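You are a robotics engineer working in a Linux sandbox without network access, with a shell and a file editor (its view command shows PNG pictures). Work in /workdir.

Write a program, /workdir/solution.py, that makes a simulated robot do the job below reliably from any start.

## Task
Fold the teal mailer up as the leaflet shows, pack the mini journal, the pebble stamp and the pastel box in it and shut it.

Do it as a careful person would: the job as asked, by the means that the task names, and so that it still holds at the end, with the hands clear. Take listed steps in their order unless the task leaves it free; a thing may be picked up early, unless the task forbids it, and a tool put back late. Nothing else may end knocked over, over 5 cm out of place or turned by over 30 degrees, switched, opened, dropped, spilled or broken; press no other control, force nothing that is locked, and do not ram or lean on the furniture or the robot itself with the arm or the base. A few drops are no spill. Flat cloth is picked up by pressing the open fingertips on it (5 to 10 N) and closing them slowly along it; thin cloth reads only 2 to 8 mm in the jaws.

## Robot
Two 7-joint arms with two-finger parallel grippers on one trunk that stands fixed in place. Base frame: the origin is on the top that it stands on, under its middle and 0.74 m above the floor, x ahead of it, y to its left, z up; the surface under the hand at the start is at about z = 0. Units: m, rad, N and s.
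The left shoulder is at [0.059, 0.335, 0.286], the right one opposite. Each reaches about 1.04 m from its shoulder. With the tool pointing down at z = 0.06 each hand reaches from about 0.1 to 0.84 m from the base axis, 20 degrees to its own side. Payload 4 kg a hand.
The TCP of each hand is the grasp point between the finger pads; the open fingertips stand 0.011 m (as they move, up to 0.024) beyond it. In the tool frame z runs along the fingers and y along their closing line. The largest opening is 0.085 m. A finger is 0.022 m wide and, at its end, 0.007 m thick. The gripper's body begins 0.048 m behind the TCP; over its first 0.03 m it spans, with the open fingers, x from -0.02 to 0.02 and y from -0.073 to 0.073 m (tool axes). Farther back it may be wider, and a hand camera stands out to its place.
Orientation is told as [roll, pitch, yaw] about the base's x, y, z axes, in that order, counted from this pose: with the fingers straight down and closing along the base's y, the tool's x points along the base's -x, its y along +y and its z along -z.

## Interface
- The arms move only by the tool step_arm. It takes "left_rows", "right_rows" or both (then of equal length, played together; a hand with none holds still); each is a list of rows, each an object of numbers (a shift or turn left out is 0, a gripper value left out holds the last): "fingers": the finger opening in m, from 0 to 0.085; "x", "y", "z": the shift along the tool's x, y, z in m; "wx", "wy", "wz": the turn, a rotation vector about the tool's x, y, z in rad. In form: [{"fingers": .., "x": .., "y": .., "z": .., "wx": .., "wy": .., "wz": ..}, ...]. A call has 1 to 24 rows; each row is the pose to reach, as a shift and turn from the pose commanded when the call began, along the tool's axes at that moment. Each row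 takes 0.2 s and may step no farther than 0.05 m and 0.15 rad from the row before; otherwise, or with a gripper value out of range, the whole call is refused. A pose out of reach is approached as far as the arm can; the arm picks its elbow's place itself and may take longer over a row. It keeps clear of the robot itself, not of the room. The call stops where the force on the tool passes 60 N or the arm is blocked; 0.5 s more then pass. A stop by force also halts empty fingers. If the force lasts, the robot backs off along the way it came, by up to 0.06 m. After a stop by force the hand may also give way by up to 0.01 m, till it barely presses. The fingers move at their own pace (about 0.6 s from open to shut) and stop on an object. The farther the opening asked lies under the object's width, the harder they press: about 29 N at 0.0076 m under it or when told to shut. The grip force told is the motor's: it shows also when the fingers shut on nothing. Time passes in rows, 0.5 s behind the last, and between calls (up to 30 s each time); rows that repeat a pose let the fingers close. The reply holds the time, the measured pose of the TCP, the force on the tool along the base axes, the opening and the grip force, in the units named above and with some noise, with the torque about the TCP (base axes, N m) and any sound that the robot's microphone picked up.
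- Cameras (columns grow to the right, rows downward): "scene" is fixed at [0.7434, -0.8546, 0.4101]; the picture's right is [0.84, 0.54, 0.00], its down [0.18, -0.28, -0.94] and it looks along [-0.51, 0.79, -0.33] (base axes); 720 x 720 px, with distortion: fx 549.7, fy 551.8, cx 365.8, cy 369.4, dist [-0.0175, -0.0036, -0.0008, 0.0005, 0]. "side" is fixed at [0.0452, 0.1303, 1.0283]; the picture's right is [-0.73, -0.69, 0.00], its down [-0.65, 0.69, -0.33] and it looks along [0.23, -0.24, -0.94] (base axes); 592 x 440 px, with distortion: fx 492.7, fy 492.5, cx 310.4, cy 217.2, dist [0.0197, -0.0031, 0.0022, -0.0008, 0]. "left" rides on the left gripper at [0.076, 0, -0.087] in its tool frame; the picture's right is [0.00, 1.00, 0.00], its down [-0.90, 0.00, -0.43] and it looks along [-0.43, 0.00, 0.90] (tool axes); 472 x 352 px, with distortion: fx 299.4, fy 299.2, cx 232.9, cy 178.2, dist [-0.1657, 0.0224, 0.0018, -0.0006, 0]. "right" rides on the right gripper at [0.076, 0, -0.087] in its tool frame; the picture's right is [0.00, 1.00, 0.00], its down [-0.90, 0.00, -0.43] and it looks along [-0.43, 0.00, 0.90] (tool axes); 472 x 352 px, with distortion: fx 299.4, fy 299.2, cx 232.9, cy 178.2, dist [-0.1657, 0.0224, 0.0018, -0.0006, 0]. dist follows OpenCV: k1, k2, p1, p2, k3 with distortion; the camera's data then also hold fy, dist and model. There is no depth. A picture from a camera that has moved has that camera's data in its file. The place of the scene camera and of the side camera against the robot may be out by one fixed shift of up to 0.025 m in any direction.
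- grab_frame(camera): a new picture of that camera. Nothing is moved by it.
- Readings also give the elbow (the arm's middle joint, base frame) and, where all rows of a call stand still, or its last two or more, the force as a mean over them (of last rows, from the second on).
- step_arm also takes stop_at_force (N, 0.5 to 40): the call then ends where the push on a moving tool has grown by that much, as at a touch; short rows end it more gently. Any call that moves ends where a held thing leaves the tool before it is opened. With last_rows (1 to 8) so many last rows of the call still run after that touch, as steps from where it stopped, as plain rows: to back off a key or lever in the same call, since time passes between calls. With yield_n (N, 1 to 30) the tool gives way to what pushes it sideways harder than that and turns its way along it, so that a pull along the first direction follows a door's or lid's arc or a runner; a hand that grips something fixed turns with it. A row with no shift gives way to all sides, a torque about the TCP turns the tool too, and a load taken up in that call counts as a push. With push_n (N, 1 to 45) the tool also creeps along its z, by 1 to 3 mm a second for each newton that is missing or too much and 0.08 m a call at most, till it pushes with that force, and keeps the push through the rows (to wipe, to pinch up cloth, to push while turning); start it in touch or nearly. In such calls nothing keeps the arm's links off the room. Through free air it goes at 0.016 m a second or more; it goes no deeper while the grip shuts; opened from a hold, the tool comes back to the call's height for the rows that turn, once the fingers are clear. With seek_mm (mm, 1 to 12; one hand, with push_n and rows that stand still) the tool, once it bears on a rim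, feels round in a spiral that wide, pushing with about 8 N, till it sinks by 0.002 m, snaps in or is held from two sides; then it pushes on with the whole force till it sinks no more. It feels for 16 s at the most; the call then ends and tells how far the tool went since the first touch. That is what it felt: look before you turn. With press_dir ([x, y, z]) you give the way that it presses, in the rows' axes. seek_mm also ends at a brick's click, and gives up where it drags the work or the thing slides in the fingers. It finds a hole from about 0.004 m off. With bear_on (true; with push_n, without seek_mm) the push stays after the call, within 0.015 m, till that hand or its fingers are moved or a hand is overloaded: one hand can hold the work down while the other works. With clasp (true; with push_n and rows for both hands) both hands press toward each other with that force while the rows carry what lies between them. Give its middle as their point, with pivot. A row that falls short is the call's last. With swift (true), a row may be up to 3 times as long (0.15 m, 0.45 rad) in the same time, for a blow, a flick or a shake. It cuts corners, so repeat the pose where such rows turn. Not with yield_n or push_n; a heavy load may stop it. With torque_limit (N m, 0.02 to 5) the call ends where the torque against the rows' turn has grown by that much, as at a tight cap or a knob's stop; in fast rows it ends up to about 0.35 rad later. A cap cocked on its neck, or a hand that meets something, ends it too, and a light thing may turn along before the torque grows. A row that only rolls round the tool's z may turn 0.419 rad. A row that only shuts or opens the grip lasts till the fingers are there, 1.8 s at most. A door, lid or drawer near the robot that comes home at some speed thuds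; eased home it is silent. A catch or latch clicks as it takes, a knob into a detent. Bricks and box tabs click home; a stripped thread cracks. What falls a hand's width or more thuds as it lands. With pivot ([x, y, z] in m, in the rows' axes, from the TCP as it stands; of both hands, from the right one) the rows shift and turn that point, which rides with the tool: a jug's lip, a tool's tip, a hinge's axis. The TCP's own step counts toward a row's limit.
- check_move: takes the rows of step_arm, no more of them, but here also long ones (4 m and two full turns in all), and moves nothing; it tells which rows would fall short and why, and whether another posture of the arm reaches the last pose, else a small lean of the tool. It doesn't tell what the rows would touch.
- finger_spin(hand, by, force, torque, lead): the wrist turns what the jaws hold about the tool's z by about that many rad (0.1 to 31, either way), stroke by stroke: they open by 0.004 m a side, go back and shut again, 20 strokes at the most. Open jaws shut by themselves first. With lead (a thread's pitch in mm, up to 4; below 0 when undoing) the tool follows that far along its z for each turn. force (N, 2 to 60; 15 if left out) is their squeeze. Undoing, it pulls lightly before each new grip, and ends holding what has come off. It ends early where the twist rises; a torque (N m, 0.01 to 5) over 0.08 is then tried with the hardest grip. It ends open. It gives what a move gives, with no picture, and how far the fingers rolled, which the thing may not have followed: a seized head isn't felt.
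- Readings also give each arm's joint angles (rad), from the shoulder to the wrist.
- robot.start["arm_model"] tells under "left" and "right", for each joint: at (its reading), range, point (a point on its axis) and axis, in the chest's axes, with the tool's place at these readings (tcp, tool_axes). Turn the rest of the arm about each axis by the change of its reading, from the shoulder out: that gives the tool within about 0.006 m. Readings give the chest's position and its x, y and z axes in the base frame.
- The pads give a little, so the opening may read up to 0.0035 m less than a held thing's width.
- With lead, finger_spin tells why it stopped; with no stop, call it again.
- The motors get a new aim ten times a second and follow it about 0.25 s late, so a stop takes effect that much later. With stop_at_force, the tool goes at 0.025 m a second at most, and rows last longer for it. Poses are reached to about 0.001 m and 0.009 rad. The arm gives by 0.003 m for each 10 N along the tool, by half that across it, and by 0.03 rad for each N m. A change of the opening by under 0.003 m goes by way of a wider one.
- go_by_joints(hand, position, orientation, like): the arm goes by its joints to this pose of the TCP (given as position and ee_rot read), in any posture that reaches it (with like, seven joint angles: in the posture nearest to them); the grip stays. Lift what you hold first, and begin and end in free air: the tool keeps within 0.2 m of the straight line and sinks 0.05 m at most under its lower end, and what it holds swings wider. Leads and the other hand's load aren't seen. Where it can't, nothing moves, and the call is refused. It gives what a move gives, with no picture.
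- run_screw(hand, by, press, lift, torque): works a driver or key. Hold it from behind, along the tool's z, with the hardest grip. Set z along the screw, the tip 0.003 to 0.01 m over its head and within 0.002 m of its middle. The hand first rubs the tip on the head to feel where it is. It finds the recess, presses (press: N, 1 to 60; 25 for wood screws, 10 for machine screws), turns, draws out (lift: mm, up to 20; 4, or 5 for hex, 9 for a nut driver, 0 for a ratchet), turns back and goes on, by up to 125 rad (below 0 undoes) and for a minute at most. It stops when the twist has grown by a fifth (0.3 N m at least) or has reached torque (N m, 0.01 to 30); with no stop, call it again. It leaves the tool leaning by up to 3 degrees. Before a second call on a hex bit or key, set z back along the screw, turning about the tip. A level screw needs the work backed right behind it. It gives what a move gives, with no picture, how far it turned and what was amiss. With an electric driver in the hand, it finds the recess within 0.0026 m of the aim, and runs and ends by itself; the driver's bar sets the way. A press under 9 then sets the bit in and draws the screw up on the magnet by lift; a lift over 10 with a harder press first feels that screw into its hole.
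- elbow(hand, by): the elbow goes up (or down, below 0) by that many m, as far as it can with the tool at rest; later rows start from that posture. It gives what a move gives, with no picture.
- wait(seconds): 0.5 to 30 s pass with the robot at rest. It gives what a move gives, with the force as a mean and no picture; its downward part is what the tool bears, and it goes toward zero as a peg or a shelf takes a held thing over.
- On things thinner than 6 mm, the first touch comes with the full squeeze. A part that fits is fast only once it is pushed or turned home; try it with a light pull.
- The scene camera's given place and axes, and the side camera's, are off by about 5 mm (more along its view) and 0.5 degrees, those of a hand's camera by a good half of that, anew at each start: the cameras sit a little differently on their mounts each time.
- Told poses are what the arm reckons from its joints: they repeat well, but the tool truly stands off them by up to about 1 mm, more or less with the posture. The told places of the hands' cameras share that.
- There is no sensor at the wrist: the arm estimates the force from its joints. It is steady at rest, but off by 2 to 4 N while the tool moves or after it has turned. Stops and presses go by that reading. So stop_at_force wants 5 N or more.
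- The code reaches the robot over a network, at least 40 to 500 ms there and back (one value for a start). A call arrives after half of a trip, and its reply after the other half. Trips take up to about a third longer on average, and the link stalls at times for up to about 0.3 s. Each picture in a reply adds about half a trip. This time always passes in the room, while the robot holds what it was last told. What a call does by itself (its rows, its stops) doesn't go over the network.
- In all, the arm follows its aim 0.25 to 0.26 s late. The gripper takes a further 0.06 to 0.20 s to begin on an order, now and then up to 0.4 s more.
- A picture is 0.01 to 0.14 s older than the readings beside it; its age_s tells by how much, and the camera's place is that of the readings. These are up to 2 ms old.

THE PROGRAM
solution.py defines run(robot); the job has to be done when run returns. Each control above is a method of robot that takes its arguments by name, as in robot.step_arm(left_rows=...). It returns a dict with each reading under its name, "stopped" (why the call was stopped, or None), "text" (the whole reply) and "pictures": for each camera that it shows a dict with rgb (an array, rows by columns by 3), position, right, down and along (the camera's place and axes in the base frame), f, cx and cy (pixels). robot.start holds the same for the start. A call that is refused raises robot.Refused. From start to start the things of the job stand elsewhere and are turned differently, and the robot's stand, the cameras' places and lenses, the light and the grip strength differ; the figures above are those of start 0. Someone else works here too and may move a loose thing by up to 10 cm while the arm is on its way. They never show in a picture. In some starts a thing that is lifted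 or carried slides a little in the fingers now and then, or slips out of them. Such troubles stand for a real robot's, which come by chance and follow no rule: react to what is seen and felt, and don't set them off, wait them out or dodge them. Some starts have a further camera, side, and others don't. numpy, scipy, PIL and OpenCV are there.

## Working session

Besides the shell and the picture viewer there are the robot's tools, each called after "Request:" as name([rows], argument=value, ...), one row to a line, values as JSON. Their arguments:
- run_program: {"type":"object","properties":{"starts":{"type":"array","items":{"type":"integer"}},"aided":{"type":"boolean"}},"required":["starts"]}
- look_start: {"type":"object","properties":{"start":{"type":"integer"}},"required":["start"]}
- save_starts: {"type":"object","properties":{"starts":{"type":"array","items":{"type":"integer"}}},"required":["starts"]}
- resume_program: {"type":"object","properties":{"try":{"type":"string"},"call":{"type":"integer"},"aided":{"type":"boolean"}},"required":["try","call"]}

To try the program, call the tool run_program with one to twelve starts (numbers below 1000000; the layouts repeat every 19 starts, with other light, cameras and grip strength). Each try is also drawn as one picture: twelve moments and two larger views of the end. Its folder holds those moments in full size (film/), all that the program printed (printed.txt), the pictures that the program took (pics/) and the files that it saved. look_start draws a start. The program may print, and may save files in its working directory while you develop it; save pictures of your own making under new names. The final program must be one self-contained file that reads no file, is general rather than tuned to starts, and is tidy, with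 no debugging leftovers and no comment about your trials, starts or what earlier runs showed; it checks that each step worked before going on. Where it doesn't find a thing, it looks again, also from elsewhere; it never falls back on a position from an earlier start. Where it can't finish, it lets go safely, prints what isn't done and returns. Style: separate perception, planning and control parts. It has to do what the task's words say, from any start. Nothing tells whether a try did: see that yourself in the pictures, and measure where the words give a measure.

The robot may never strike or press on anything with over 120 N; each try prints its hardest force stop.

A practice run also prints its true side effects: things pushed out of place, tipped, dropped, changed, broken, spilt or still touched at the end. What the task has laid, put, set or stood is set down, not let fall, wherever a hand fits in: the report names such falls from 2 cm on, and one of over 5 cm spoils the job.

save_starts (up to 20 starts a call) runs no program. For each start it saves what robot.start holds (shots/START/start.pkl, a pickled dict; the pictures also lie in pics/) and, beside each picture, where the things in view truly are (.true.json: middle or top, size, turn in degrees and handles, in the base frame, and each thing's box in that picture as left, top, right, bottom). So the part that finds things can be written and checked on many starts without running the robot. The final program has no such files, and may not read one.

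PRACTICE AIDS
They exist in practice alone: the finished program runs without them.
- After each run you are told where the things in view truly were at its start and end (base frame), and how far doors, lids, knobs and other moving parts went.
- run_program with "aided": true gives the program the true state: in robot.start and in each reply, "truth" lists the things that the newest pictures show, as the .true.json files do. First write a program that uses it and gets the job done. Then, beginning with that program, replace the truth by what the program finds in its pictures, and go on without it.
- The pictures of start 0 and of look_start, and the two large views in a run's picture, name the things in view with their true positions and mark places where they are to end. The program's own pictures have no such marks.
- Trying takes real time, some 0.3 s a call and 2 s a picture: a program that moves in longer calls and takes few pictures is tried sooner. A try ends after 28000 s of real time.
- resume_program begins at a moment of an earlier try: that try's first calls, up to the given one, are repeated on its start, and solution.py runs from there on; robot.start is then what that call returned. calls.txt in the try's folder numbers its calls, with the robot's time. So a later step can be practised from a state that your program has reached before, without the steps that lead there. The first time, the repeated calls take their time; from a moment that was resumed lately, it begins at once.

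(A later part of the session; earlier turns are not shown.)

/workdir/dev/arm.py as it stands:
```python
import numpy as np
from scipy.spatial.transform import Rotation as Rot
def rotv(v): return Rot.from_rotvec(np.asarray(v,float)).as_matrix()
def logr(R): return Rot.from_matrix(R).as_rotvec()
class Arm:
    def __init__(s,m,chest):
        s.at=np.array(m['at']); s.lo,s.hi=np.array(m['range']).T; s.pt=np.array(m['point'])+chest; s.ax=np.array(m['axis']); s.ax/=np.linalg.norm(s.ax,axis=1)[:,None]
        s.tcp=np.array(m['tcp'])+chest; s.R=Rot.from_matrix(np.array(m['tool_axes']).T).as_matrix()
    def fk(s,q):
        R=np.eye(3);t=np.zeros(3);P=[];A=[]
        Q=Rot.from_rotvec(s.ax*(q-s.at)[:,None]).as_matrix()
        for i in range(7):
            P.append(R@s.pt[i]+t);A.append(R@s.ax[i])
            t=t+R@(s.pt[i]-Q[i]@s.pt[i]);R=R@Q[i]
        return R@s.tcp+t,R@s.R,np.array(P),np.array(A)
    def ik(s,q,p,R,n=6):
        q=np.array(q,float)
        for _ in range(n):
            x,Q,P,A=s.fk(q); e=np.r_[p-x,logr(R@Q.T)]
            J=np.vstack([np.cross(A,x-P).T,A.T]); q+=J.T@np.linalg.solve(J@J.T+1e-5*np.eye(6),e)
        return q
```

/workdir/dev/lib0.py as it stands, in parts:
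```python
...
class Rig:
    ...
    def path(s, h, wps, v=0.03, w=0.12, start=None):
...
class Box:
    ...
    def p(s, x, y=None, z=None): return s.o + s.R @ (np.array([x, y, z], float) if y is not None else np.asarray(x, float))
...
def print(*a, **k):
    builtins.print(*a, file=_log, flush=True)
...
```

```bash
cd /workdir
python3 - <<'E'
import pickle,numpy as np,json
np.set_printoptions(suppress=True,precision=4,linewidth=200)
s=pickle.load(open('shots/0/start.pkl','rb'))
print(s.keys())
for h in ('left','right'):
    m=s['arm_model'][h]
    for k,v in m.items(): print(h,k,np.array(v).round(4).tolist())
print({k:(v if k!='rgb' else v.shape) for k,v in s['pictures']['left'].items()})
for i in range(19):
    s=pickle.load(open(f'shots/{i}/start.pkl','rb'))
    print(i,s['chest position'],np.array(s['arm_model']['left']['point'][1]).round(3),s['left_position'],s['right_position'],np.round(s['pictures']['scene']['position'],2),np.round(s['pictures']['side']['position'],2))
E
MUJOCO_GL=osmesa python3 -c "import mujoco; m=mujoco.MjModel.from_xml_string('<mujoco/>'); mujoco.Renderer(m)" 2>&1 | tail -1; cat dev/ut.py dev/mont.py dev/lg
```

```text
dict_keys(['stopped', 'text', 'time', 'left_position', 'left_ee_rot', 'left_force', 'left_wrist_torque', 'left_gripper_width', 'left_gripper_force', 'left_joint angles', 'left_elbow', 'right_position', 'right_ee_rot', 'right_force', 'right_wrist_torque', 'right_gripper_width', 'right_gripper_force', 'right_joint angles', 'right_elbow', 'chest position', 'chest axes', 'pictures', 'arm_model'])
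left at [-0.0941, 0.5962, -0.7456, 1.4444, 0.4107, 1.2586, 2.4545]
left range [[-3.0543, 3.0543], [-2.1991, 2.1991], [-3.0543, 3.0543], [0.0349, 2.5307], [-3.0543, 3.0543], [-2.042, 2.042], [-3.0543, 3.0543]]
left point [[0.06, 0.33, -0.1283], [0.0595, 0.3354, 0.0], [0.1765, 0.3528, 0.1741], [0.291, 0.3589, 0.3506], [0.4409, 0.2274, 0.2895], [0.5185, 0.163, 0.2572], [0.5186, 0.1625, 0.0897]]
left axis [[0.0, 0.0, -1.0], [-0.094, 0.9956, 0.0], [0.559, 0.0528, 0.8275], [0.4899, 0.7842, -0.3809], [0.7341, -0.6067, -0.305], [0.6369, 0.7709, -0.0007], [0.0014, -0.002, -1.0]]
AttributeError: 'NoneType' object has no attribute 'glGetError'
import numpy as np, cv2, pickle
def project(pic,P):
    P=np.asarray(P,float); d=P-pic['position']
    z=d@pic['along']; x=d@pic['right']/z; y=d@pic['down']/z
    k1,k2,p1,p2,k3=pic.get('dist',[0]*5); r2=x*x+y*y; f=1+k1*r2+k2*r2*r2+k3*r2**3
    xd=x*f+2*p1*x*y+p2*(r2+2*x*x); yd=y*f+p1*(r2+2*y*y)+2*p2*x*y
    return np.stack([pic['f']*xd+pic['cx'],pic.get('fy',pic['f'])*yd+pic['cy']],-1)
def ortho(pic,o,ex,ey,xr,yr,res,grid=None):
    xs=np.arange(xr[0],xr[1],res); ys=np.arange(yr[0],yr[1],res)
    P=np.asarray(o)+xs[None,:,None]*np.asarray(ex)+ys[:,None,None]*np.asarray(ey)
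    uv=project(pic,P).astype(np.float32)
    im=cv2.remap(pic['rgb'],uv[...,0],uv[...,1],cv2.INTER_CUBIC)
    if grid:
        ov=im.copy()
        for x in np.arange(np.ceil(xr[0]/grid),xr[1]/grid)*grid:
            u=int(round((x-xr[0])/res)); cv2.line(ov,(u,0),(u,im.shape[0]),(255,0,0),1)
        for y in np.arange(np.ceil(yr[0]/grid),yr[1]/grid)*grid:
            u=int(round((y-yr[0])/res)); cv2.line(ov,(0,u),(im.shape[1],u),(255,0,0),1)
        im=cv2.addWeighted(im,.75,ov,.25,0)
        for x in np.arange(np.ceil(xr[0]/grid/2),xr[1]/grid/2)*grid*2:
            cv2.putText(im,'%d'%round(x*1000),(int((x-xr[0])/res),10),0,.35,(255,0,0))
        for y in np.arange(np.ceil(yr[0]/grid/2),yr[1]/grid/2)*grid*2:
            cv2.putText(im,'%d'%round(y*1000),(0,int((y-yr[0])/res)),0,.35,(255,0,0))
    return im
import sys,glob,pickle,numpy as np
from PIL import Image, ImageDraw
# usage: mont.py out cols scale files...
out,cols,sc=sys.argv[1],int(sys.argv[2]),float(sys.argv[3]); ims=[]
for f in sys.argv[4:]:
    im=Image.fromarray(pickle.load(open(f,'rb'))['pic']['rgb']) if f.endswith('pkl') else Image.open(f).convert('RGB')
    im=im.resize((int(im.width*sc),int(im.height*sc)),Image.LANCZOS); ImageDraw.Draw(im).text((3,3),f[-28:],fill=(255,0,0)); ims.append(im)
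W=max(i.width for i in ims);H=max(i.height for i in ims)
M=Image.new('RGB',(W*cols,H*((len(ims)+cols-1)//cols)))
for i,im in enumerate(ims): M.paste(im,(W*(i%cols),H*(i//cols)))
M.save(out)
#!/bin/bash
cd /workdir; date +%T; for d in $(ls -d runs/* | tail -${1:-1}); do echo "== $d"; cat $d/log.txt | tr -s ' '; doneTraceback (most recent call last):
  File "<stdin>", line 7, in <module>
numpy._core._exceptions._UFuncOutputCastingError: Cannot cast ufunc 'multiply' output from dtype('float64') to dtype('bool') with casting rule 'same_kind'
```

```bash
cd /workdir; python3 dev/mont.py tmp/sides.png 4 0.8 $(for i in 1 2 3 4 7 9 11 12 13 14 16 18; do echo shots/$i/pics/000_side.png; done); python3 - <<'E'
import pickle,cv2,numpy as np
ims=[]
for i in range(4):
    d=pickle.load(open(f'/workdir/runs/002_start0/g{i}.pkl','rb'))
    ims.append(d['pic']['rgb'][:,:,::-1])
cv2.imwrite('/workdir/tmp/g.png',cv2.resize(np.hstack(ims),None,fx=.62,fy=.62,interpolation=cv2.INTER_AREA))
E
```

```text
(no output)
```

View /workdir/tmp/sides.png

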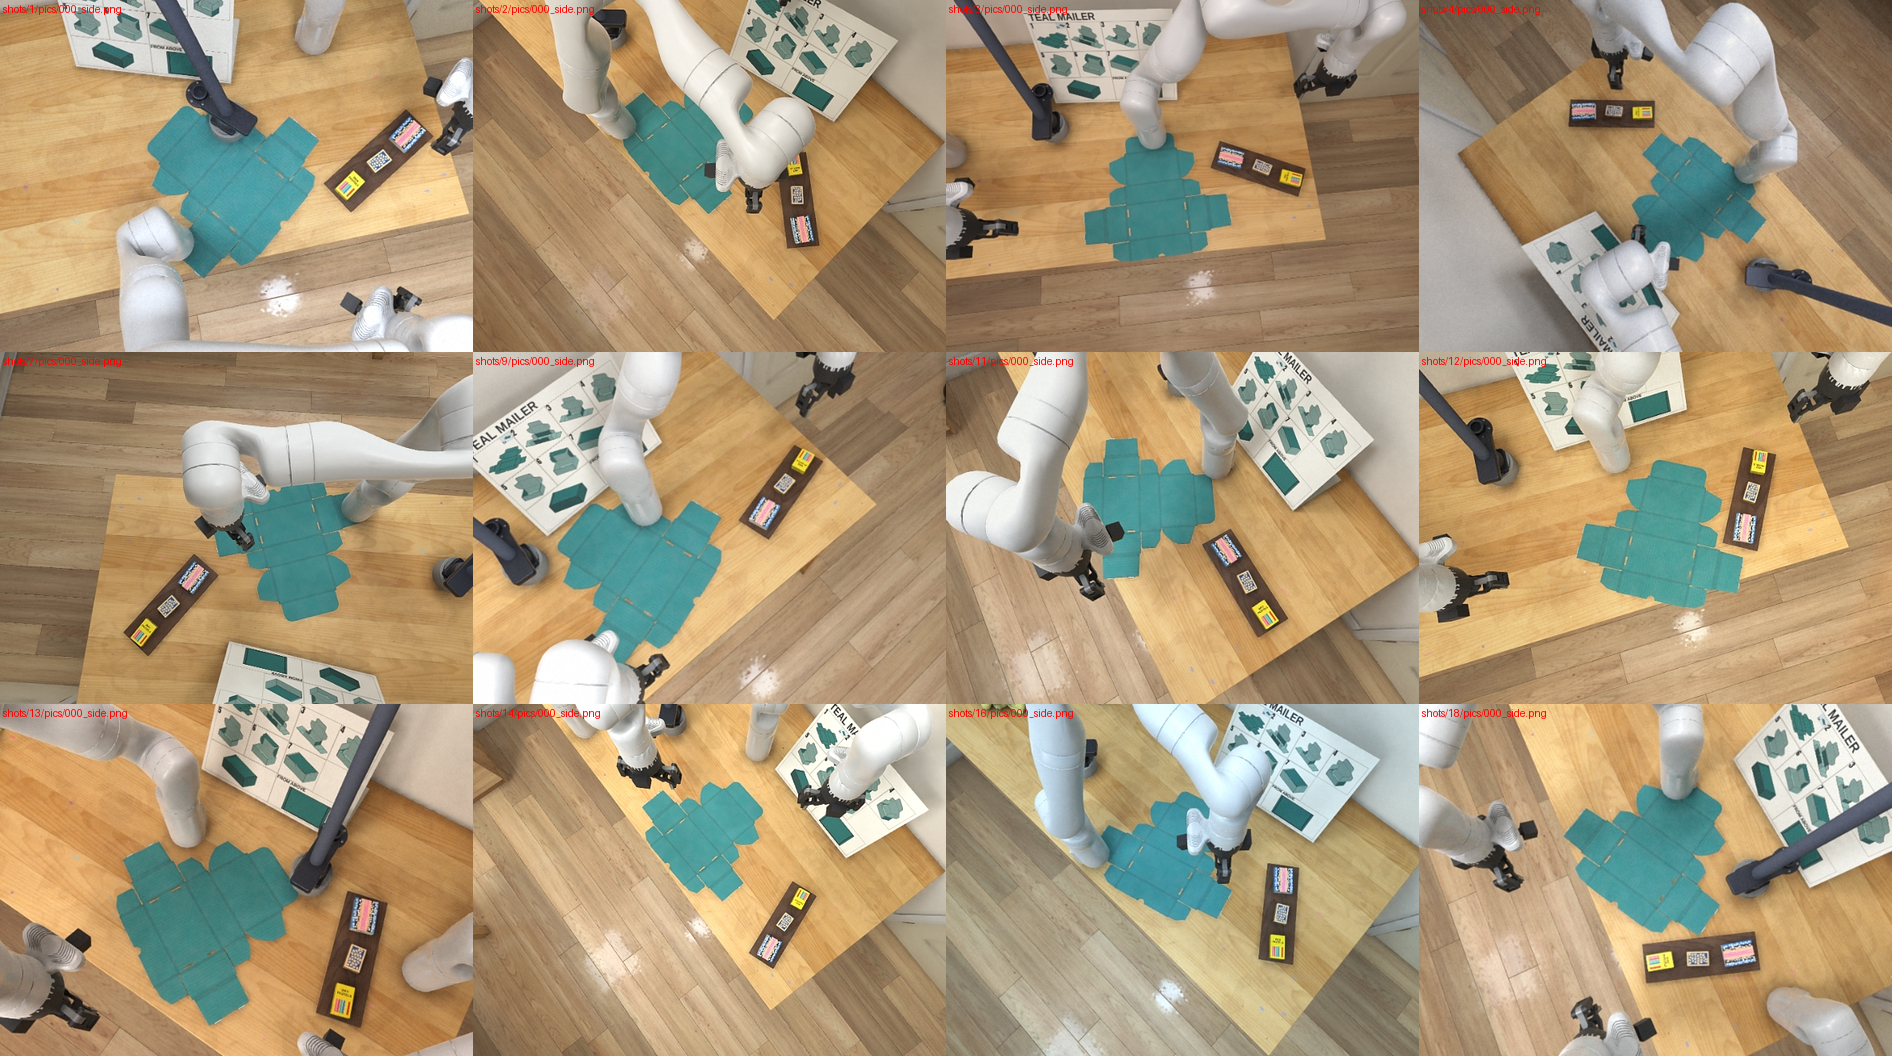

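View /workdir/tmp/g.png

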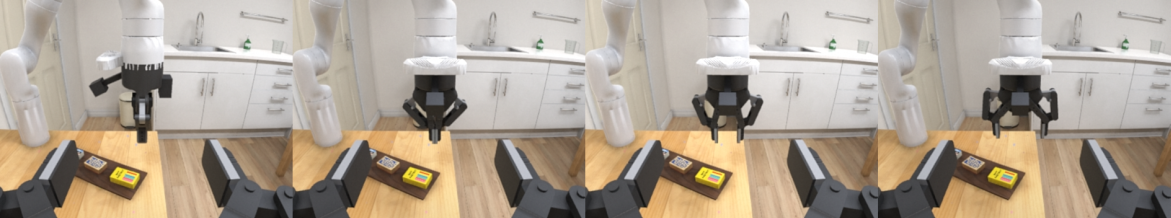

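```bash
cd /workdir; python3 - <<'E'
import pickle,numpy as np,json
np.set_printoptions(suppress=True,precision=4,linewidth=200)
s=pickle.load(open('shots/0/start.pkl','rb'))
print({k:v for k,v in s['arm_model']['left'].items() if k not in('at','range','point','axis')}, [k for k in s['arm_model']])
print({k:(v if k!='rgb' else v.shape) for k,v in s['pictures']['left'].items()})
import sys; sys.path.insert(0,'dev')
from arm import Arm
for i in (0,7):
  s=pickle.load(open(f'shots/{i}/start.pkl','rb'))
  for h in ('left','right'):
    a=Arm(s['arm_model'][h],np.array(s['chest position'])); x,R,P,A=a.fk(np.zeros(7)); print(x,R.round(2).tolist(),P.round(4).tolist(),A.round(2).tolist())
for i in range(19):
    s=pickle.load(open(f'shots/{i}/start.pkl','rb'))
    names=set()
    import glob
    for f in glob.glob(f'shots/{i}/pics/*.true.json'):
        for t in json.load(open(f))['things']:
            if 'mailer' not in t['name'] or 'leaflet' in t['name']: names.add(t['name'].split()[-1])
    print(i,s['chest position'],np.round(s['left_position'],2),np.round(s['right_position'],2),np.round(s['pictures']['scene']['position'],2),np.round(s['pictures']['side']['position'],2),names-{'board','box','stamp','journal'})
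E
```

```text
{'slides': [False, False, False, False, False, False, False], 'tcp': [0.5188, 0.1623, -0.0523], 'tool_axes': [[-1.0, 0.0033, -0.0014], [0.0033, 1.0, -0.002], [0.0014, -0.002, -1.0]]} ['left', 'right']
{'position': array([0.4417, 0.1622, 0.3202]), 'right': array([ 0.0024,  1.    , -0.0004]), 'down': array([ 0.9019, -0.002 ,  0.4318]), 'along': array([ 0.4319, -0.0015, -0.9019]), 'f': 299.4, 'cx': 232.9, 'cy': 178.2, 'fy': 299.2, 'dist': array([-0.1657,  0.0224,  0.0018, -0.0006,  0.    ]), 'model': 'radial', 'age_s': 0.047, 'rgb': (352, 472, 3)}
[0.0601 0.3284 1.3303] [[-1.0, 0.0, 0.0], [-0.0, -1.0, -0.0], [0.0, -0.0, 1.0]] [[0.0601, 0.3299, 0.1574], [0.0601, 0.3353, 0.2857], [0.0601, 0.3416, 0.4961], [0.0601, 0.3353, 0.7065], [0.0601, 0.3289, 0.9149], [0.0601, 0.3287, 1.0208], [0.0601, 0.3284, 1.1883]] [[0.0, 0.0, -1.0], [-0.0, 1.0, 0.0], [-0.0, 0.0, 1.0], [-0.0, 1.0, 0.0], [0.0, -0.0, 1.0], [-0.0, 1.0, 0.0], [0.0, -0.0, 1.0]]
[ 0.0601 -0.3288  1.3303] [[-1.0, 0.0, 0.0], [-0.0, -1.0, -0.0], [0.0, -0.0, 1.0]] [[0.0601, -0.3301, 0.1574], [0.0601, -0.3354, 0.2857], [0.0601, -0.3418, 0.4961], [0.0601, -0.3355, 0.7065], [0.0601, -0.3292, 0.9149], [0.0601, -0.3289, 1.0208], [0.0601, -0.3288, 1.1882]] [[0.0, 0.0, 1.0], [-0.0, 1.0, 0.0], [0.0, 0.0, -1.0], [-0.0, 1.0, 0.0], [-0.0, 0.0, -1.0], [-0.0, 1.0, 0.0], [-0.0, 0.0, -1.0]]
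[0.0599 0.3287 1.3304] [[-1.0, -0.0, -0.0], [0.0, -1.0, 0.0], [-0.0, 0.0, 1.0]] [[0.06, 0.3299, 0.1575], [0.06, 0.3353, 0.2858], [0.06, 0.3416, 0.4962], [0.06, 0.3352, 0.7065], [0.0599, 0.3289, 0.915], [0.0599, 0.3288, 1.0209], [0.0599, 0.3286, 1.1884]] [[0.0, 0.0, -1.0], [0.0, 1.0, 0.0], [-0.0, 0.0, 1.0], [-0.0, 1.0, -0.0], [0.0, 0.0, 1.0], [-0.0, 1.0, -0.0], [-0.0, 0.0, 1.0]]
[ 0.0601 -0.3287  1.3305] [[-1.0, -0.0, 0.0], [0.0, -1.0, 0.0], [0.0, 0.0, 1.0]] [[0.06, -0.3301, 0.1575], [0.06, -0.3354, 0.2858], [0.06, -0.3419, 0.4962], [0.06, -0.3355, 0.7066], [0.06, -0.3291, 0.9151], [0.06, -0.3289, 1.021], [0.06, -0.3287, 1.1885]] [[0.0, 0.0, 1.0], [-0.0, 1.0, 0.0], [-0.0, -0.0, -1.0], [0.0, 1.0, -0.0], [0.0, -0.0, -1.0], [0.0, 1.0, -0.0], [-0.0, -0.0, -1.0]]
0 [0.0001, -0.0001, 0.2857] [0.52 0.16 0.23] [ 0.42 -0.18  0.31] [ 0.74 -0.85  0.41] [0.05 0.13 1.03] set()
1 [-0.0, 0.0001, 0.2857] [0.43 0.17 0.27] [ 0.49 -0.24  0.3 ] [ 1.39 -0.11  0.69] [ 0.25 -0.27  1.13] set()
2 [-0.0001, 0.0, 0.2857] [ 0.54 -0.05  0.3 ] [ 0.46 -0.56  0.33] [ 1.07 -0.97  0.41] [ 0.39 -0.69  1.02] {'leaflet'}
3 [-0.0, -0.0001, 0.2858] [0.07 0.81 0.24] [0.38 0.   0.34] [ 0.71 -0.38  0.32] [0.47 0.45 1.07] set()
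4 [-0.0001, 0.0, 0.2856] [ 0.37 -0.04  0.25] [ 0.48 -0.52  0.24] [-0.32  0.15  0.51] [ 0.31 -0.12  1.02] {'leaflet'}
5 [-0.0, -0.0002, 0.2859] [0.42 0.19 0.32] [ 0.47 -0.27  0.24] [0.84 0.66 0.38] [0.62 0.25 1.39] set()
6 [0.0, -0.0001, 0.2859] [ 0.54 -0.06  0.3 ] [ 0.46 -0.6   0.25] [ 0.7  -1.02  0.37] [ 0.54 -0.37  0.99] {'leaflet'}
7 [-0.0, -0.0001, 0.2858] [ 0.54 -0.    0.33] [ 0.44 -0.48  0.34] [ 0.27 -1.22  0.47] [ 0.53 -0.31  1.04] {'leaflet'}
8 [-0.0001, -0.0002, 0.286] [0.43 0.16 0.25] [ 0.42 -0.19  0.34] [ 1.21 -0.87  0.56] [-0.01  0.1   1.05] set()
9 [-0.0, -0.0002, 0.2856] [0.21 0.78 0.25] [0.45 0.09 0.26] [ 0.39 -0.45  0.35] [0.54 0.23 1.  ] set()
10 [-0.0001, -0.0, 0.2859] [ 0.37 -0.04  0.34] [ 0.39 -0.43  0.31] [ 0.55 -1.26  0.45] [ 0.5  -0.13  0.97] set()
11 [-0.0002, -0.0, 0.286] [0.49 0.53 0.31] [0.37 0.06 0.34] [0.47 1.58 0.5 ] [0.4  0.75 0.97] set()
12 [-0.0001, -0.0001, 0.2857] [0.21 0.78 0.3 ] [0.38 0.01 0.28] [ 1.2  -0.81  0.73] [0.48 0.35 1.  ] set()
13 [0.0001, 0.0001, 0.2857] [0.43 0.17 0.25] [ 0.51 -0.2   0.28] [ 0.66 -0.77  0.43] [0.39 0.08 0.99] set()
14 [0.0001, -0.0001, 0.2859] [0.38 0.5  0.32] [0.37 0.06 0.32] [1.25 0.73 0.37] [0.66 0.28 1.06] {'leaflet'}
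15 [-0.0001, 0.0, 0.2858] [0.42 0.53 0.34] [0.45 0.08 0.29] [-0.01  1.11  0.3 ] [0.69 0.89 0.66] set()
16 [-0.0, -0.0001, 0.2859] [ 0.37 -0.05  0.33] [ 0.44 -0.45  0.26] [ 0.97 -1.42  0.5 ] [ 0.37 -0.73  0.97] set()
17 [-0.0, 0.0, 0.286] [0.4  0.23 0.34] [ 0.44 -0.13  0.34] [ 0.82 -0.73  0.54] [0.13 0.15 1.09] set()
18 [0.0, 0.0002, 0.2856] [0.43 0.16 0.31] [ 0.49 -0.23  0.25] [0.97 0.72 0.57] [0.26 0.07 0.99] set()
```

```bash
mkdir -p /workdir/sim && cd /workdir/sim && cat > world.py <<'E'
"""Local physics: mailer + two floating Robotiq grippers."""
import numpy as np, mujoco, cv2
from scipy.spatial.transform import Rotation as Rot
from scipy.spatial import ConvexHull
rad=np.radians
def fmt(a): return ' '.join('%.6g'%x for x in np.ravel(a))
def rect(x0,x1,y0,y1): return [(x0,y0),(x1,y0),(x1,y1),(x0,y1)]
# name: parent, hinge point, outward dir, polygon, crease length (mm)
PAN={'base':(None,None,None,rect(-56.5,56.5,-98,98),0),
 'front':('base',(56.5,0),(1,0),rect(56.5,119.5,-95,95),190),
 'back':('base',(-56.5,0),(-1,0),rect(-119.5,-56.5,-95,95),190),
 'lid':('back',(-119.5,0),(-1,0),rect(-229.5,-119.5,-87.2,87.2),174),
 'tuck':('lid',(-229.5,0),(-1,0),[(-229.5,-81),(-229.5,81),(-263.5,81),(-279,74.5),(-285.5,59),(-285.5,-59),(-279,-74.5),(-263.5,-81)],162)}
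for s,n in((1,'R'),(-1,'L')):
    ear=[(4,0),(4,49),(8,53),(46.2,53),(60.5,27.5),(62,0)]
    PAN['fe'+n]=('front',(0,95*s),(0,s),[(56.5+a,s*(95+v)) for a,v in ear],58)
    PAN['be'+n]=('back',(0,95*s),(0,s),[(-56.5-a,s*(95+v)) for a,v in ear],58)
    PAN['ow'+n]=('base',(0,98.2*s),(0,s),rect(-57.7,57.7,98.2*s,161.2*s),115)
    PAN['top'+n]=('ow'+n,(0,161.2*s),(0,s),rect(-53.5,53.5,161.2*s,168.1*s),107)
    PAN['iw'+n]=('top'+n,(0,168.1*s),(0,s),[(-53.5,168.1*s),(53.5,168.1*s),(50.5,228.5*s),(-50.5,228.5*s)],107)
    PAN['wing'+n]=('lid',(0,87.2*s),(0,s),[(-119.5-u,s*(87.2+v)) for u,v in[(2,0),(7,15),(15,27),(25,36),(50,53),(83,53),(102,0)]],100)
ITEMS={'journal':((.055,.078,.018),(.35,.5,.8)),'stamp':((.036,.056,.019),(.75,.65,.5)),'pastel':((.04,.066,.018),(.9,.8,.1))}
def prism(yz,hx): return [(x,y,z) for x in(-hx,hx) for y,z in yz]
def gripper(h,meshes,knob=True):
    def mesh(n,v): meshes[h+n]=np.array(v)/1000; return f'<geom type="mesh" mesh="{h+n}" class="g{h}"/>'
    fingers=''
    for f,q in(('a','1 0 0 0'),('b','0 0 0 1')):
        s=1 if f=='a' else -1; n=h+f
        fingers+=f'''<body name="{n}drv" pos="0 {s*0.0306011} 0.054904" quat="{q}" gravcomp="1"><joint name="{n}drv" axis="1 0 0" range="0 0.8" armature="0.005" damping="0.1" solimplimit="0.95 0.99 0.001" solreflimit="0.005 1"/>
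  {mesh(f+'d',prism([(0,-7),(31,-10),(38,-4),(31,2),(0,7)],12))}
  <body name="{n}cpl" pos="0 0.0315 -0.0041" gravcomp="1"><joint axis="1 0 0" range="-1.57 0" armature="0.001" solimplimit="0.95 0.99 0.001" solreflimit="0.005 1"/>{mesh(f+'c',prism([(-5,-4),(6,-4),(12,48),(6,53),(0,48)],13.5))}</body></body>
<body name="{n}spr" pos="0 {s*0.0132} 0.0609" quat="{q}" gravcomp="1"><joint axis="1 0 0" range="-0.2967 0.8" armature="0.001" stiffness="0.05" springref="2.62" damping="0.00125"/>
  {mesh(f+'s',prism([(-4.5,4),(4.5,-4),(41.5,40),(41,48),(32.5,48)],19.5))}
  <body name="{n}fol" pos="0 0.055 0.0375" gravcomp="1"><joint name="{n}fol" axis="1 0 0" pos="0 -0.018 0.0065" range="-0.8727 0.8727" armature="0.001" solimplimit="0.95 0.99 0.001" solreflimit="0.005 1"/>
   {mesh(f+'f',prism([(4,-4),(4,4),(-13,17),(-18,30),(-24,14),(-23,3)],7.5))}
   <body name="{n}pad" pos="0 -0.0189 0.01352" gravcomp="1"><geom class="p{h}" pos="0 -0.0031 0.028125" friction="0.7"/><geom class="p{h}" pos="0 -0.0031 0.009375" friction="0.6"/><site name="{n}" pos="0 -0.0066 0.03"/></body></body></body>'''
    kn=f'<geom class="g{h}" type="box" pos="-0.045 0 0.038" size="0.011 0.015 0.021"/>' if knob else ''
    body=f'''<body name="{h}" gravcomp="1"><inertial pos="0 0 0" mass="2" diaginertia=".02 .02 .02"/>
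{"".join(f'<joint name="{h}{i}" type="slide" axis="{fmt(np.eye(3)[i])}" stiffness="1600" damping="240"/>' for i in range(3))}<joint name="{h}3" type="ball" stiffness="50" damping="7.5"/>
<body pos="0 0 -0.1384" gravcomp="1"><geom class="g{h}" type="cylinder" pos="0 0 0.012" size="0.0375 0.022"/>{mesh('palm',prism([(-37,30),(37,30)],30)+prism([(-38,60),(38,60),(-20,74),(20,74)],19.5))}{kn}
<geom class="g{h}" type="box" pos="0.08 0 0.04" size="0.019 0.017 0.018"/><geom class="g{h}" type="box" pos="0.05 0 0.025" size="0.015 0.006 0.004"/>
<geom class="g{h}" type="box" pos="0.055 0 -0.02" size="0.018 0.046 0.012" rgba=".85 .85 .85 1"/><geom class="g{h}" type="cylinder" pos="0 0 -0.09" size="0.04 0.08" rgba=".85 .85 .85 1"/>{fingers}</body></body>'''
    eq=''.join(f'<connect anchor="0 0 0" body1="{h+f}fol" body2="{h+f}cpl" solimp="0.95 0.99 0.001" solref="0.005 1"/>' for f in'ab')+f'<joint joint1="{h}adrv" joint2="{h}bdrv" solimp="0.95 0.99 0.001" solref="0.005 1"/>'
    ten=f'<fixed name="{h}"><joint joint="{h}adrv" coef=".5"/><joint joint="{h}bdrv" coef=".5"/></fixed>'
    act=f'<general name="{h}" tendon="{h}" biastype="affine" forcerange="-3.2 3.2" gainprm="46 0 0" biasprm="0 -46 -2"/>'
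    return body,eq,ten,act
class World:
    def __init__(s,box=(0,0,0),items=None,board=None,hands=None,mu=0.5,knob=True,kk=1.0,low=-60):
        meshes={}; s.kk=kk
        def panel(n):
            par,pt,out,poly,L=PAN[n]; meshes['m'+n]=np.array([(x,y,z) for x,y in poly for z in(0,3)])/1000
            j='<freejoint name="box"/>' if par is None else f'<joint name="{n}" pos="{pt[0]/1e3} {pt[1]/1e3} .0015" axis="{out[1]} {-out[0]} 0" range="{rad(low)} {rad(160)}" stiffness="{1.5*L/1e3*kk}" damping="{L*4e-5}" armature="2e-5"/>'
            pos=f'pos="{box[0]} {box[1]} 0" euler="0 0 {box[2]}"' if par is None else ''
            return f'<body name="{n}" {pos}>{j}<geom name="{n}" type="mesh" mesh="m{n}" density="170" friction="{mu}" rgba=".2 .55 .55 1"/>'+''.join(panel(c) for c in PAN if PAN[c][0]==n)+'</body>'
        xml=panel('base'); G=[gripper(h,meshes,knob) for h in('left','right')]
        for n,(x,y,t) in (items or {}).items():
            d,c=ITEMS[n]; xml+=f'<body name="{n}" pos="{x} {y} {.006+d[2]/2}" euler="0 0 {t}"><freejoint name="{n}"/><geom name="{n}" type="box" size="{fmt(np.array(d)/2)}" density="600" friction=".5" rgba="{fmt(c)} 1"/></body>'
        if board is not None: xml+=f'<body name="board" pos="{board[0]} {board[1]} .003" euler="0 0 {board[2]}"><freejoint name="board"/><geom name="board" type="box" size=".05 .15 .003" density="650" friction=".5" rgba=".3 .2 .17 1"/></body>'
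        dfl=''.join(f'<default class="g{h}"><geom contype="{b}" conaffinity="{7-b}" mass=".012" friction=".6" rgba=".2 .2 .2 1"/></default><default class="p{h}"><geom type="box" size="0.011 0.0035 0.009375" contype="{b}" conaffinity="{7-b}" mass=".002" priority="1" solimp="0.95 0.99 0.001" solref="0.004 1" rgba=".35 .35 .35 1"/></default>' for h,b in(('left',2),('right',4)))
        s.m=m=mujoco.MjModel.from_xml_string(f'''<mujoco><compiler angle="radian"/><option timestep=".002" cone="elliptic" impratio="10" integrator="implicitfast" tolerance="1e-7"><flag multiccd="enable"/></option>
<default><geom solref=".004 1" solimp=".97 .995 .001"/>{dfl}</default><asset>{"".join(f'<mesh name="{k}" vertex="{fmt(v)}"/>' for k,v in meshes.items())}</asset>
<worldbody><geom name="table" type="plane" size="2 2 .1" friction=".65"/>{xml}{G[0][0]}{G[1][0]}</worldbody><equality>{G[0][1]}{G[1][1]}
{"".join(f'<joint name="k{p}{n}" joint1="{p}{n}" polycoef="1.5708 0 0 0 0" active="false" solref=".004 1" solimp=".99 .999 .001"/>' for n in "RL" for p in("ow","top","iw"))}</equality><tendon>{G[0][2]}{G[1][2]}</tendon><actuator>{G[0][3]}{G[1][3]}</actuator></mujoco>''')
        s.d=mujoco.MjData(m); s.names=[n for n in PAN if n!='base']; s.adr=np.array([m.joint(n).qposadr[0] for n in s.names]); s.items=list(items or {})
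        s.rest=np.zeros(len(s.names)); s.dw=np.zeros(len(s.names)); s.sounds=[]
        s.ha={h:m.joint(h+'0').qposadr[0] for h in('left','right')}; s.cmd={}; s.grip={h:.085 for h in s.ha}; s.gnow=dict(s.grip); s.hook=None
        hands=hands or {'left':([0,.5,.3],np.diag([-1.,1,-1])),'right':([0,-.5,.3],np.diag([-1.,1,-1]))}
        for h in s.ha: s.jump(h,*hands[h])
        s.hull={}
        for g in range(m.ngeom):
            t=m.geom_type[g]; z=m.geom_size[g]
            if t==7: i=m.geom_dataid[g]; v=m.mesh_vert[m.mesh_vertadr[i]:][:m.mesh_vertnum[i]].astype(float)
            elif t==6: v=np.array([(a,b,c) for a in(-1,1) for b in(-1,1) for c in(-1,1)])*z
            elif t==5: v=np.array([(z[0]*np.cos(a),z[0]*np.sin(a),c*z[1]) for a in np.arange(10)*np.pi/5 for c in(-1,1)])
            else: continue
            s.hull[g]=faces(v)
    def state(s): return [x.copy() for x in(s.d.qpos,s.d.qvel,s.d.ctrl,s.d.eq_active,s.m.qpos_spring,s.rest,s.dw,s.cmd,s.grip,s.gnow)]
    def restore(s,z):
        s.d.qpos[:],s.d.qvel[:],s.d.ctrl[:],s.d.eq_active[:],s.m.qpos_spring[:],s.rest,s.dw,s.cmd,s.grip,s.gnow=[x.copy() for x in z]; mujoco.mj_forward(s.m,s.d)
    def setang(s,**k):
        for n,v in k.items():
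            a,r=v if isinstance(v,tuple) else (v,v); i=s.names.index(n); s.d.qpos[s.adr[i]]=rad(a); s.rest[i]=r
        s.m.qpos_spring[s.adr]=rad(s.rest); mujoco.mj_forward(s.m,s.d)
    def aim(s,h,p,R): s.m.qpos_spring[s.ha[h]:s.ha[h]+7]=np.r_[p,Rot.from_matrix(R).as_quat(scalar_first=True)]
    def jump(s,h,p,R):
        s.cmd[h]=(np.array(p,float),R); s.aim(h,p,R); a=s.ha[h]; s.d.qpos[a:a+7]=s.m.qpos_spring[a:a+7]; mujoco.mj_forward(s.m,s.d)
    def pose(s,n): b=s.d.body(n); return b.xpos.copy(),b.xmat.reshape(3,3).copy()
    def width(s,h): return max(0,float((s.d.site(h+'a').xpos-s.d.site(h+'b').xpos)@s.pose(h)[1][:,1]))
    def force(s,h):
        a=s.ha[h]; v=s.m.joint(h+'0').dofadr[0]
        return 1600*(s.d.qpos[a:a+3]-s.m.qpos_spring[a:a+3])+240*s.d.qvel[v:v+3]
    def ang(s): return dict(zip(s.names,np.degrees(s.d.qpos[s.adr])))
    def tick(s,n=10):
        dt=n*.002
        for i,h in enumerate(s.ha):
            s.gnow[h]+=np.clip((s.grip[h] if s.grip[h]>0 else -.008)-s.gnow[h],-.14*dt,.14*dt)
            s.d.ctrl[i]=.6992-np.arcsin((s.gnow[h]/2-.0057)/.0575)
        mujoco.mj_step(s.m,s.d,n)
        q=np.degrees(s.d.qpos[s.adr]); ld=q>s.rest+13
        s.dw=np.where(q>s.rest+20,s.dw+(1-s.dw)*dt/3,np.where(q<s.rest-12,0,s.dw*(1-dt/3)))
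        s.dw=np.where(np.abs(s.d.qvel[s.adr-1])>.15,s.dw*(1-dt/.7),s.dw)
        s.rest=np.where(ld,np.maximum(s.rest,np.minimum(q-13,(.53+.127*s.dw)*(q-13))),s.rest)
        s.rest=np.minimum(s.rest,q+13); s.m.qpos_spring[s.adr]=rad(s.rest)
        for n,sg in(('R',1),('L',-1)):
            e=s.m.equality('kow'+n).id
            if not s.d.eq_active[e] and q[s.names.index('iw'+n)]>60:
                o,R=s.pose('base'); p,Q=s.pose('iw'+n); t=R.T@(p+Q@[0,.2285*sg,.0015]-o)
                if abs(t[1]*sg-.092)<.0025 and t[2]<.006: s.d.eq_active[e:e+3]=1; s.sounds.append('click')
        if s.hook: s.hook(s)
    def row(s,T,dur=.2):
        n=int(round(dur/.02)); S={h:(s.cmd[h][0],s.cmd[h][1],Rot.from_matrix(s.cmd[h][1].T@t[1]).as_rotvec()) for h,t in T.items()}
        for h,t in T.items():
            if t[2] is not None: s.grip[h]=t[2]
        for k in range(1,n+1):
            for h,t in T.items(): p,R,w=S[h]; s.aim(h,p+(t[0]-p)*k/n,R@cv2.Rodrigues(w*k/n)[0])
            s.tick()
        for h,t in T.items(): s.cmd[h]=(np.array(t[0]),t[1])
    def wait(s,t):
        for _ in range(int(t/.04)): s.tick(20)
    def contacts(s,thr=.3):
        out={}; f=np.zeros(6)
        for i,c in enumerate(s.d.contact):
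            mujoco.mj_contactForce(s.m,s.d,i,f); k='-'.join(sorted(s.m.body(s.m.geom_bodyid[g]).name or ('table' if g==0 else s.m.body(s.m.body_rootid[s.m.geom_bodyid[g]]).name+'BODY') for g in c.geom))
            out[k]=out.get(k,0)+f[0]
        return ' '.join('%s:%.0f'%kv for kv in out.items() if kv[1]>thr)
    def polys(s):
        P=[]
        for g,F in s.hull.items():
            R=s.d.geom_xmat[g].reshape(3,3); P+=[(v@R.T+s.d.geom_xpos[g],R@n,s.m.geom_rgba[g,:3]) for v,n in F]
        return P
    def view(s,az,el,at=(0,0,.07),span=.42,px=300,label=''):
        d=-np.array([np.cos(rad(el))*np.cos(rad(az)),np.cos(rad(el))*np.sin(rad(az)),np.sin(rad(el))]); r=np.cross(d,[0,0,1.]); r/=np.linalg.norm(r)
        im=render(s.polys(),dict(position=np.array(at)-2*d,right=r,down=np.cross(d,r),along=d,f=2*px/span,cx=px/2,cy=px/2),(px,px),edges=True)
        cv2.putText(im,label,(2,11),0,.4,(200,0,0)); return im
def faces(v):
    H=ConvexHull(v); out=[]; seen=[]
    for e in H.equations:
        if any(np.abs(e[:3]-x).max()<1e-3 for x in seen): continue
        seen.append(e[:3]); p=v[np.abs(v@e[:3]+e[3])<2e-6]
        if len(p)<3: continue
        c=p.mean(0); a=p[0]-c; b=np.cross(e[:3],a); out.append((p[np.argsort(np.arctan2((p-c)@b,(p-c)@a))],e[:3]))
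    return out
def render(P,cam,shape,edges=False,bg=(215,175,120)):
    H,W=shape; im=np.empty((H,W,3),np.uint8); im[:]=bg; Z=np.zeros((H,W),np.float32); C=np.array([cam['right'],cam['down'],cam['along']]); f=cam['f']; c=np.array([cam['cx'],cam['cy']])
    for v,n,col in P:
        q=(v-cam['position'])@C.T; nc=C@n; d=nc@q[0]
        if d>=-1e-9 or q[:,2].max()<.03: continue
        if q[:,2].min()<.03:
            o=[]
            for a,b in zip(q,np.roll(q,-1,0)):
                if a[2]>=.03: o.append(a)
                if (a[2]<.03)!=(b[2]<.03): o.append(a+(b-a)*(.03-a[2])/(b[2]-a[2]))
            q=np.array(o)
        uv=q[:,:2]/q[:,2:]*f+c; x0,y0=np.maximum(np.floor(uv.min(0)),0).astype(int); x1,y1=np.minimum(np.ceil(uv.max(0))+1,(W,H)).astype(int)
        if x1<=x0 or y1<=y0: continue
        xs=np.arange(x0,x1,dtype=np.float32)[None]; ys=np.arange(y0,y1,dtype=np.float32)[:,None]; e=np.roll(uv,-1,0)-uv; e/=np.linalg.norm(e,axis=1)[:,None]+1e-12; sd=None
        for a,t in zip(uv.astype(np.float32),e.astype(np.float32)):
            k=t[1]*(xs-a[0])-t[0]*(ys-a[1]); sd=k if sd is None else np.minimum(sd,k)
        iz=(nc[0]*(xs-c[0])/f+nc[1]*(ys-c[1])/f+nc[2])/d; z=Z[y0:y1,x0:x1]; k=(sd>=0)&(iz>z); z[k]=iz[k]
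        cc=np.array(col)*255*(.62+.33*n[2]+.1*n[0]-.06*n[1]).clip(.35,1); sub=im[y0:y1,x0:x1]; sub[k]=cc
        if edges: sub[k&(sd<.6)]=cc*.5+(70 if col[0]==col[1] else 0)
    return im
def sheet(ims,path,cols=6):
    ims=ims+[ims[0]*0]*(-len(ims)%cols); cv2.imwrite(path,np.vstack([np.hstack(ims[i:i+cols]) for i in range(0,len(ims),cols)])[:,:,::-1])
if __name__=='__main__':
    import time; w=World(hands={'left':([0,.1,.1],np.diag([-1.,1,-1])),'right':([0,-.1,.1],np.diag([-1.,1,-1]))}); w.grip['left']=0; w.setang(front=80,back=80,lid=-20,feR=90,beR=90)
    t=time.time(); w.wait(3); print(time.time()-t,w.width('left'),w.width('right'),w.contacts(.05)); t=time.time()
    sheet([w.view(a,e,px=400,span=.5,at=(0,0,.12)) for a,e in((0,3),(90,3),(40,30))],'/workdir/tmp/a.png',3); print(time.time()-t)
E
python3 world.py
```

```text
0.10569906234741211 0 0.08445883685578312 base-world:0 owR-world:0 owL-world:0
0.06559443473815918
```

View /workdir/tmp/a.png

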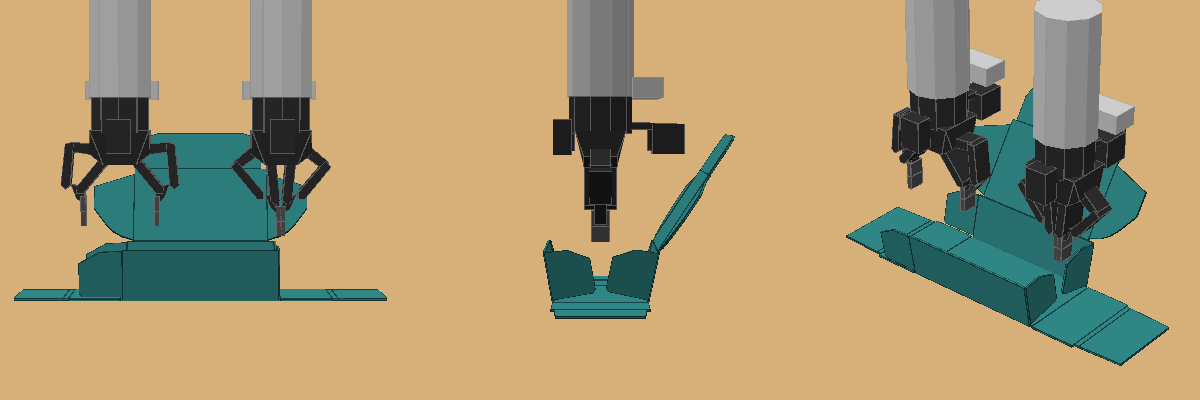

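```bash
cd /workdir; cat dev/e1.py | tail -22; python3 - <<'E'
import pickle,cv2,numpy as np
ims=[]
for i in range(4):
    d=pickle.load(open(f'/workdir/runs/002_start0/g{i}.pkl','rb'))
    im=d['pic']['rgb'][80:240,140:320,::-1]
    im=(255*(im/255.)**.55).astype(np.uint8)
    ims.append(cv2.resize(im,None,fx=2.5,fy=2.5,interpolation=cv2.INTER_CUBIC))
cv2.imwrite('/workdir/tmp/g.png',np.hstack(ims))
E
```

```text
    g = Rig(robot); B = g.true_box(); print(B.o, B.th)
    print(type(robot.start['truth']))
    t = time.time()
    Rl = rotv([0, rad(25.5), 0]) @ R0
    r = g.move('left', [([0.45, 0.35, 0.25], R0, 0.0)])
    print(time.time() - t, r.keys(), r['text'], list(r['pictures']), len(r.get('truth') or []))
    i = 0
    for x, y in [(0.04, 0.16), (0.04, 0), (0.04, -0.16), (-0.09, 0.14), (-0.09, 0.0), (-0.13, 0.05)]:
        cam = B.p(x, y, 0.2 if i < 5 else 0.3)
        r = g.move('right', [(cam - Rl @ [0.076, 0, -0.087], Rl)])
        print(extra(r))
        t = time.time(); g.grab('right', 'v%d' % i); i += 1; print(time.time() - t)
    r = robot.grab_frame(camera='left'); print(r.keys(), r['text'])
    # look at the left gripper with the right camera
    Rr = frame([0, 1, -0.45], [0, 0, 1])
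    Rr = frame([0.0, 0.9, 0.0], [0, 0, 1])
    g.move('right', [([0.42, -0.12, 0.3], R0)])
    r = robot.go_by_joints(hand='right', position=[0.45, -0.12, 0.3], orientation=list(Rot.from_matrix(Rr @ R0).as_euler('xyz')))
    g.last = r; g.cmd['right'] = g.pose('right'); print(r['text'])
    for k, (yaw, f) in enumerate([(0, 0), (90, 0), (90, 0.04), (90, 0.085)]):
        g.move('left', [([0.45, 0.12, 0.17], rotz(rad(yaw)) @ R0, f)] * 4)
        g.grab('right', 'g%d' % k); print(g.last['text'])
```

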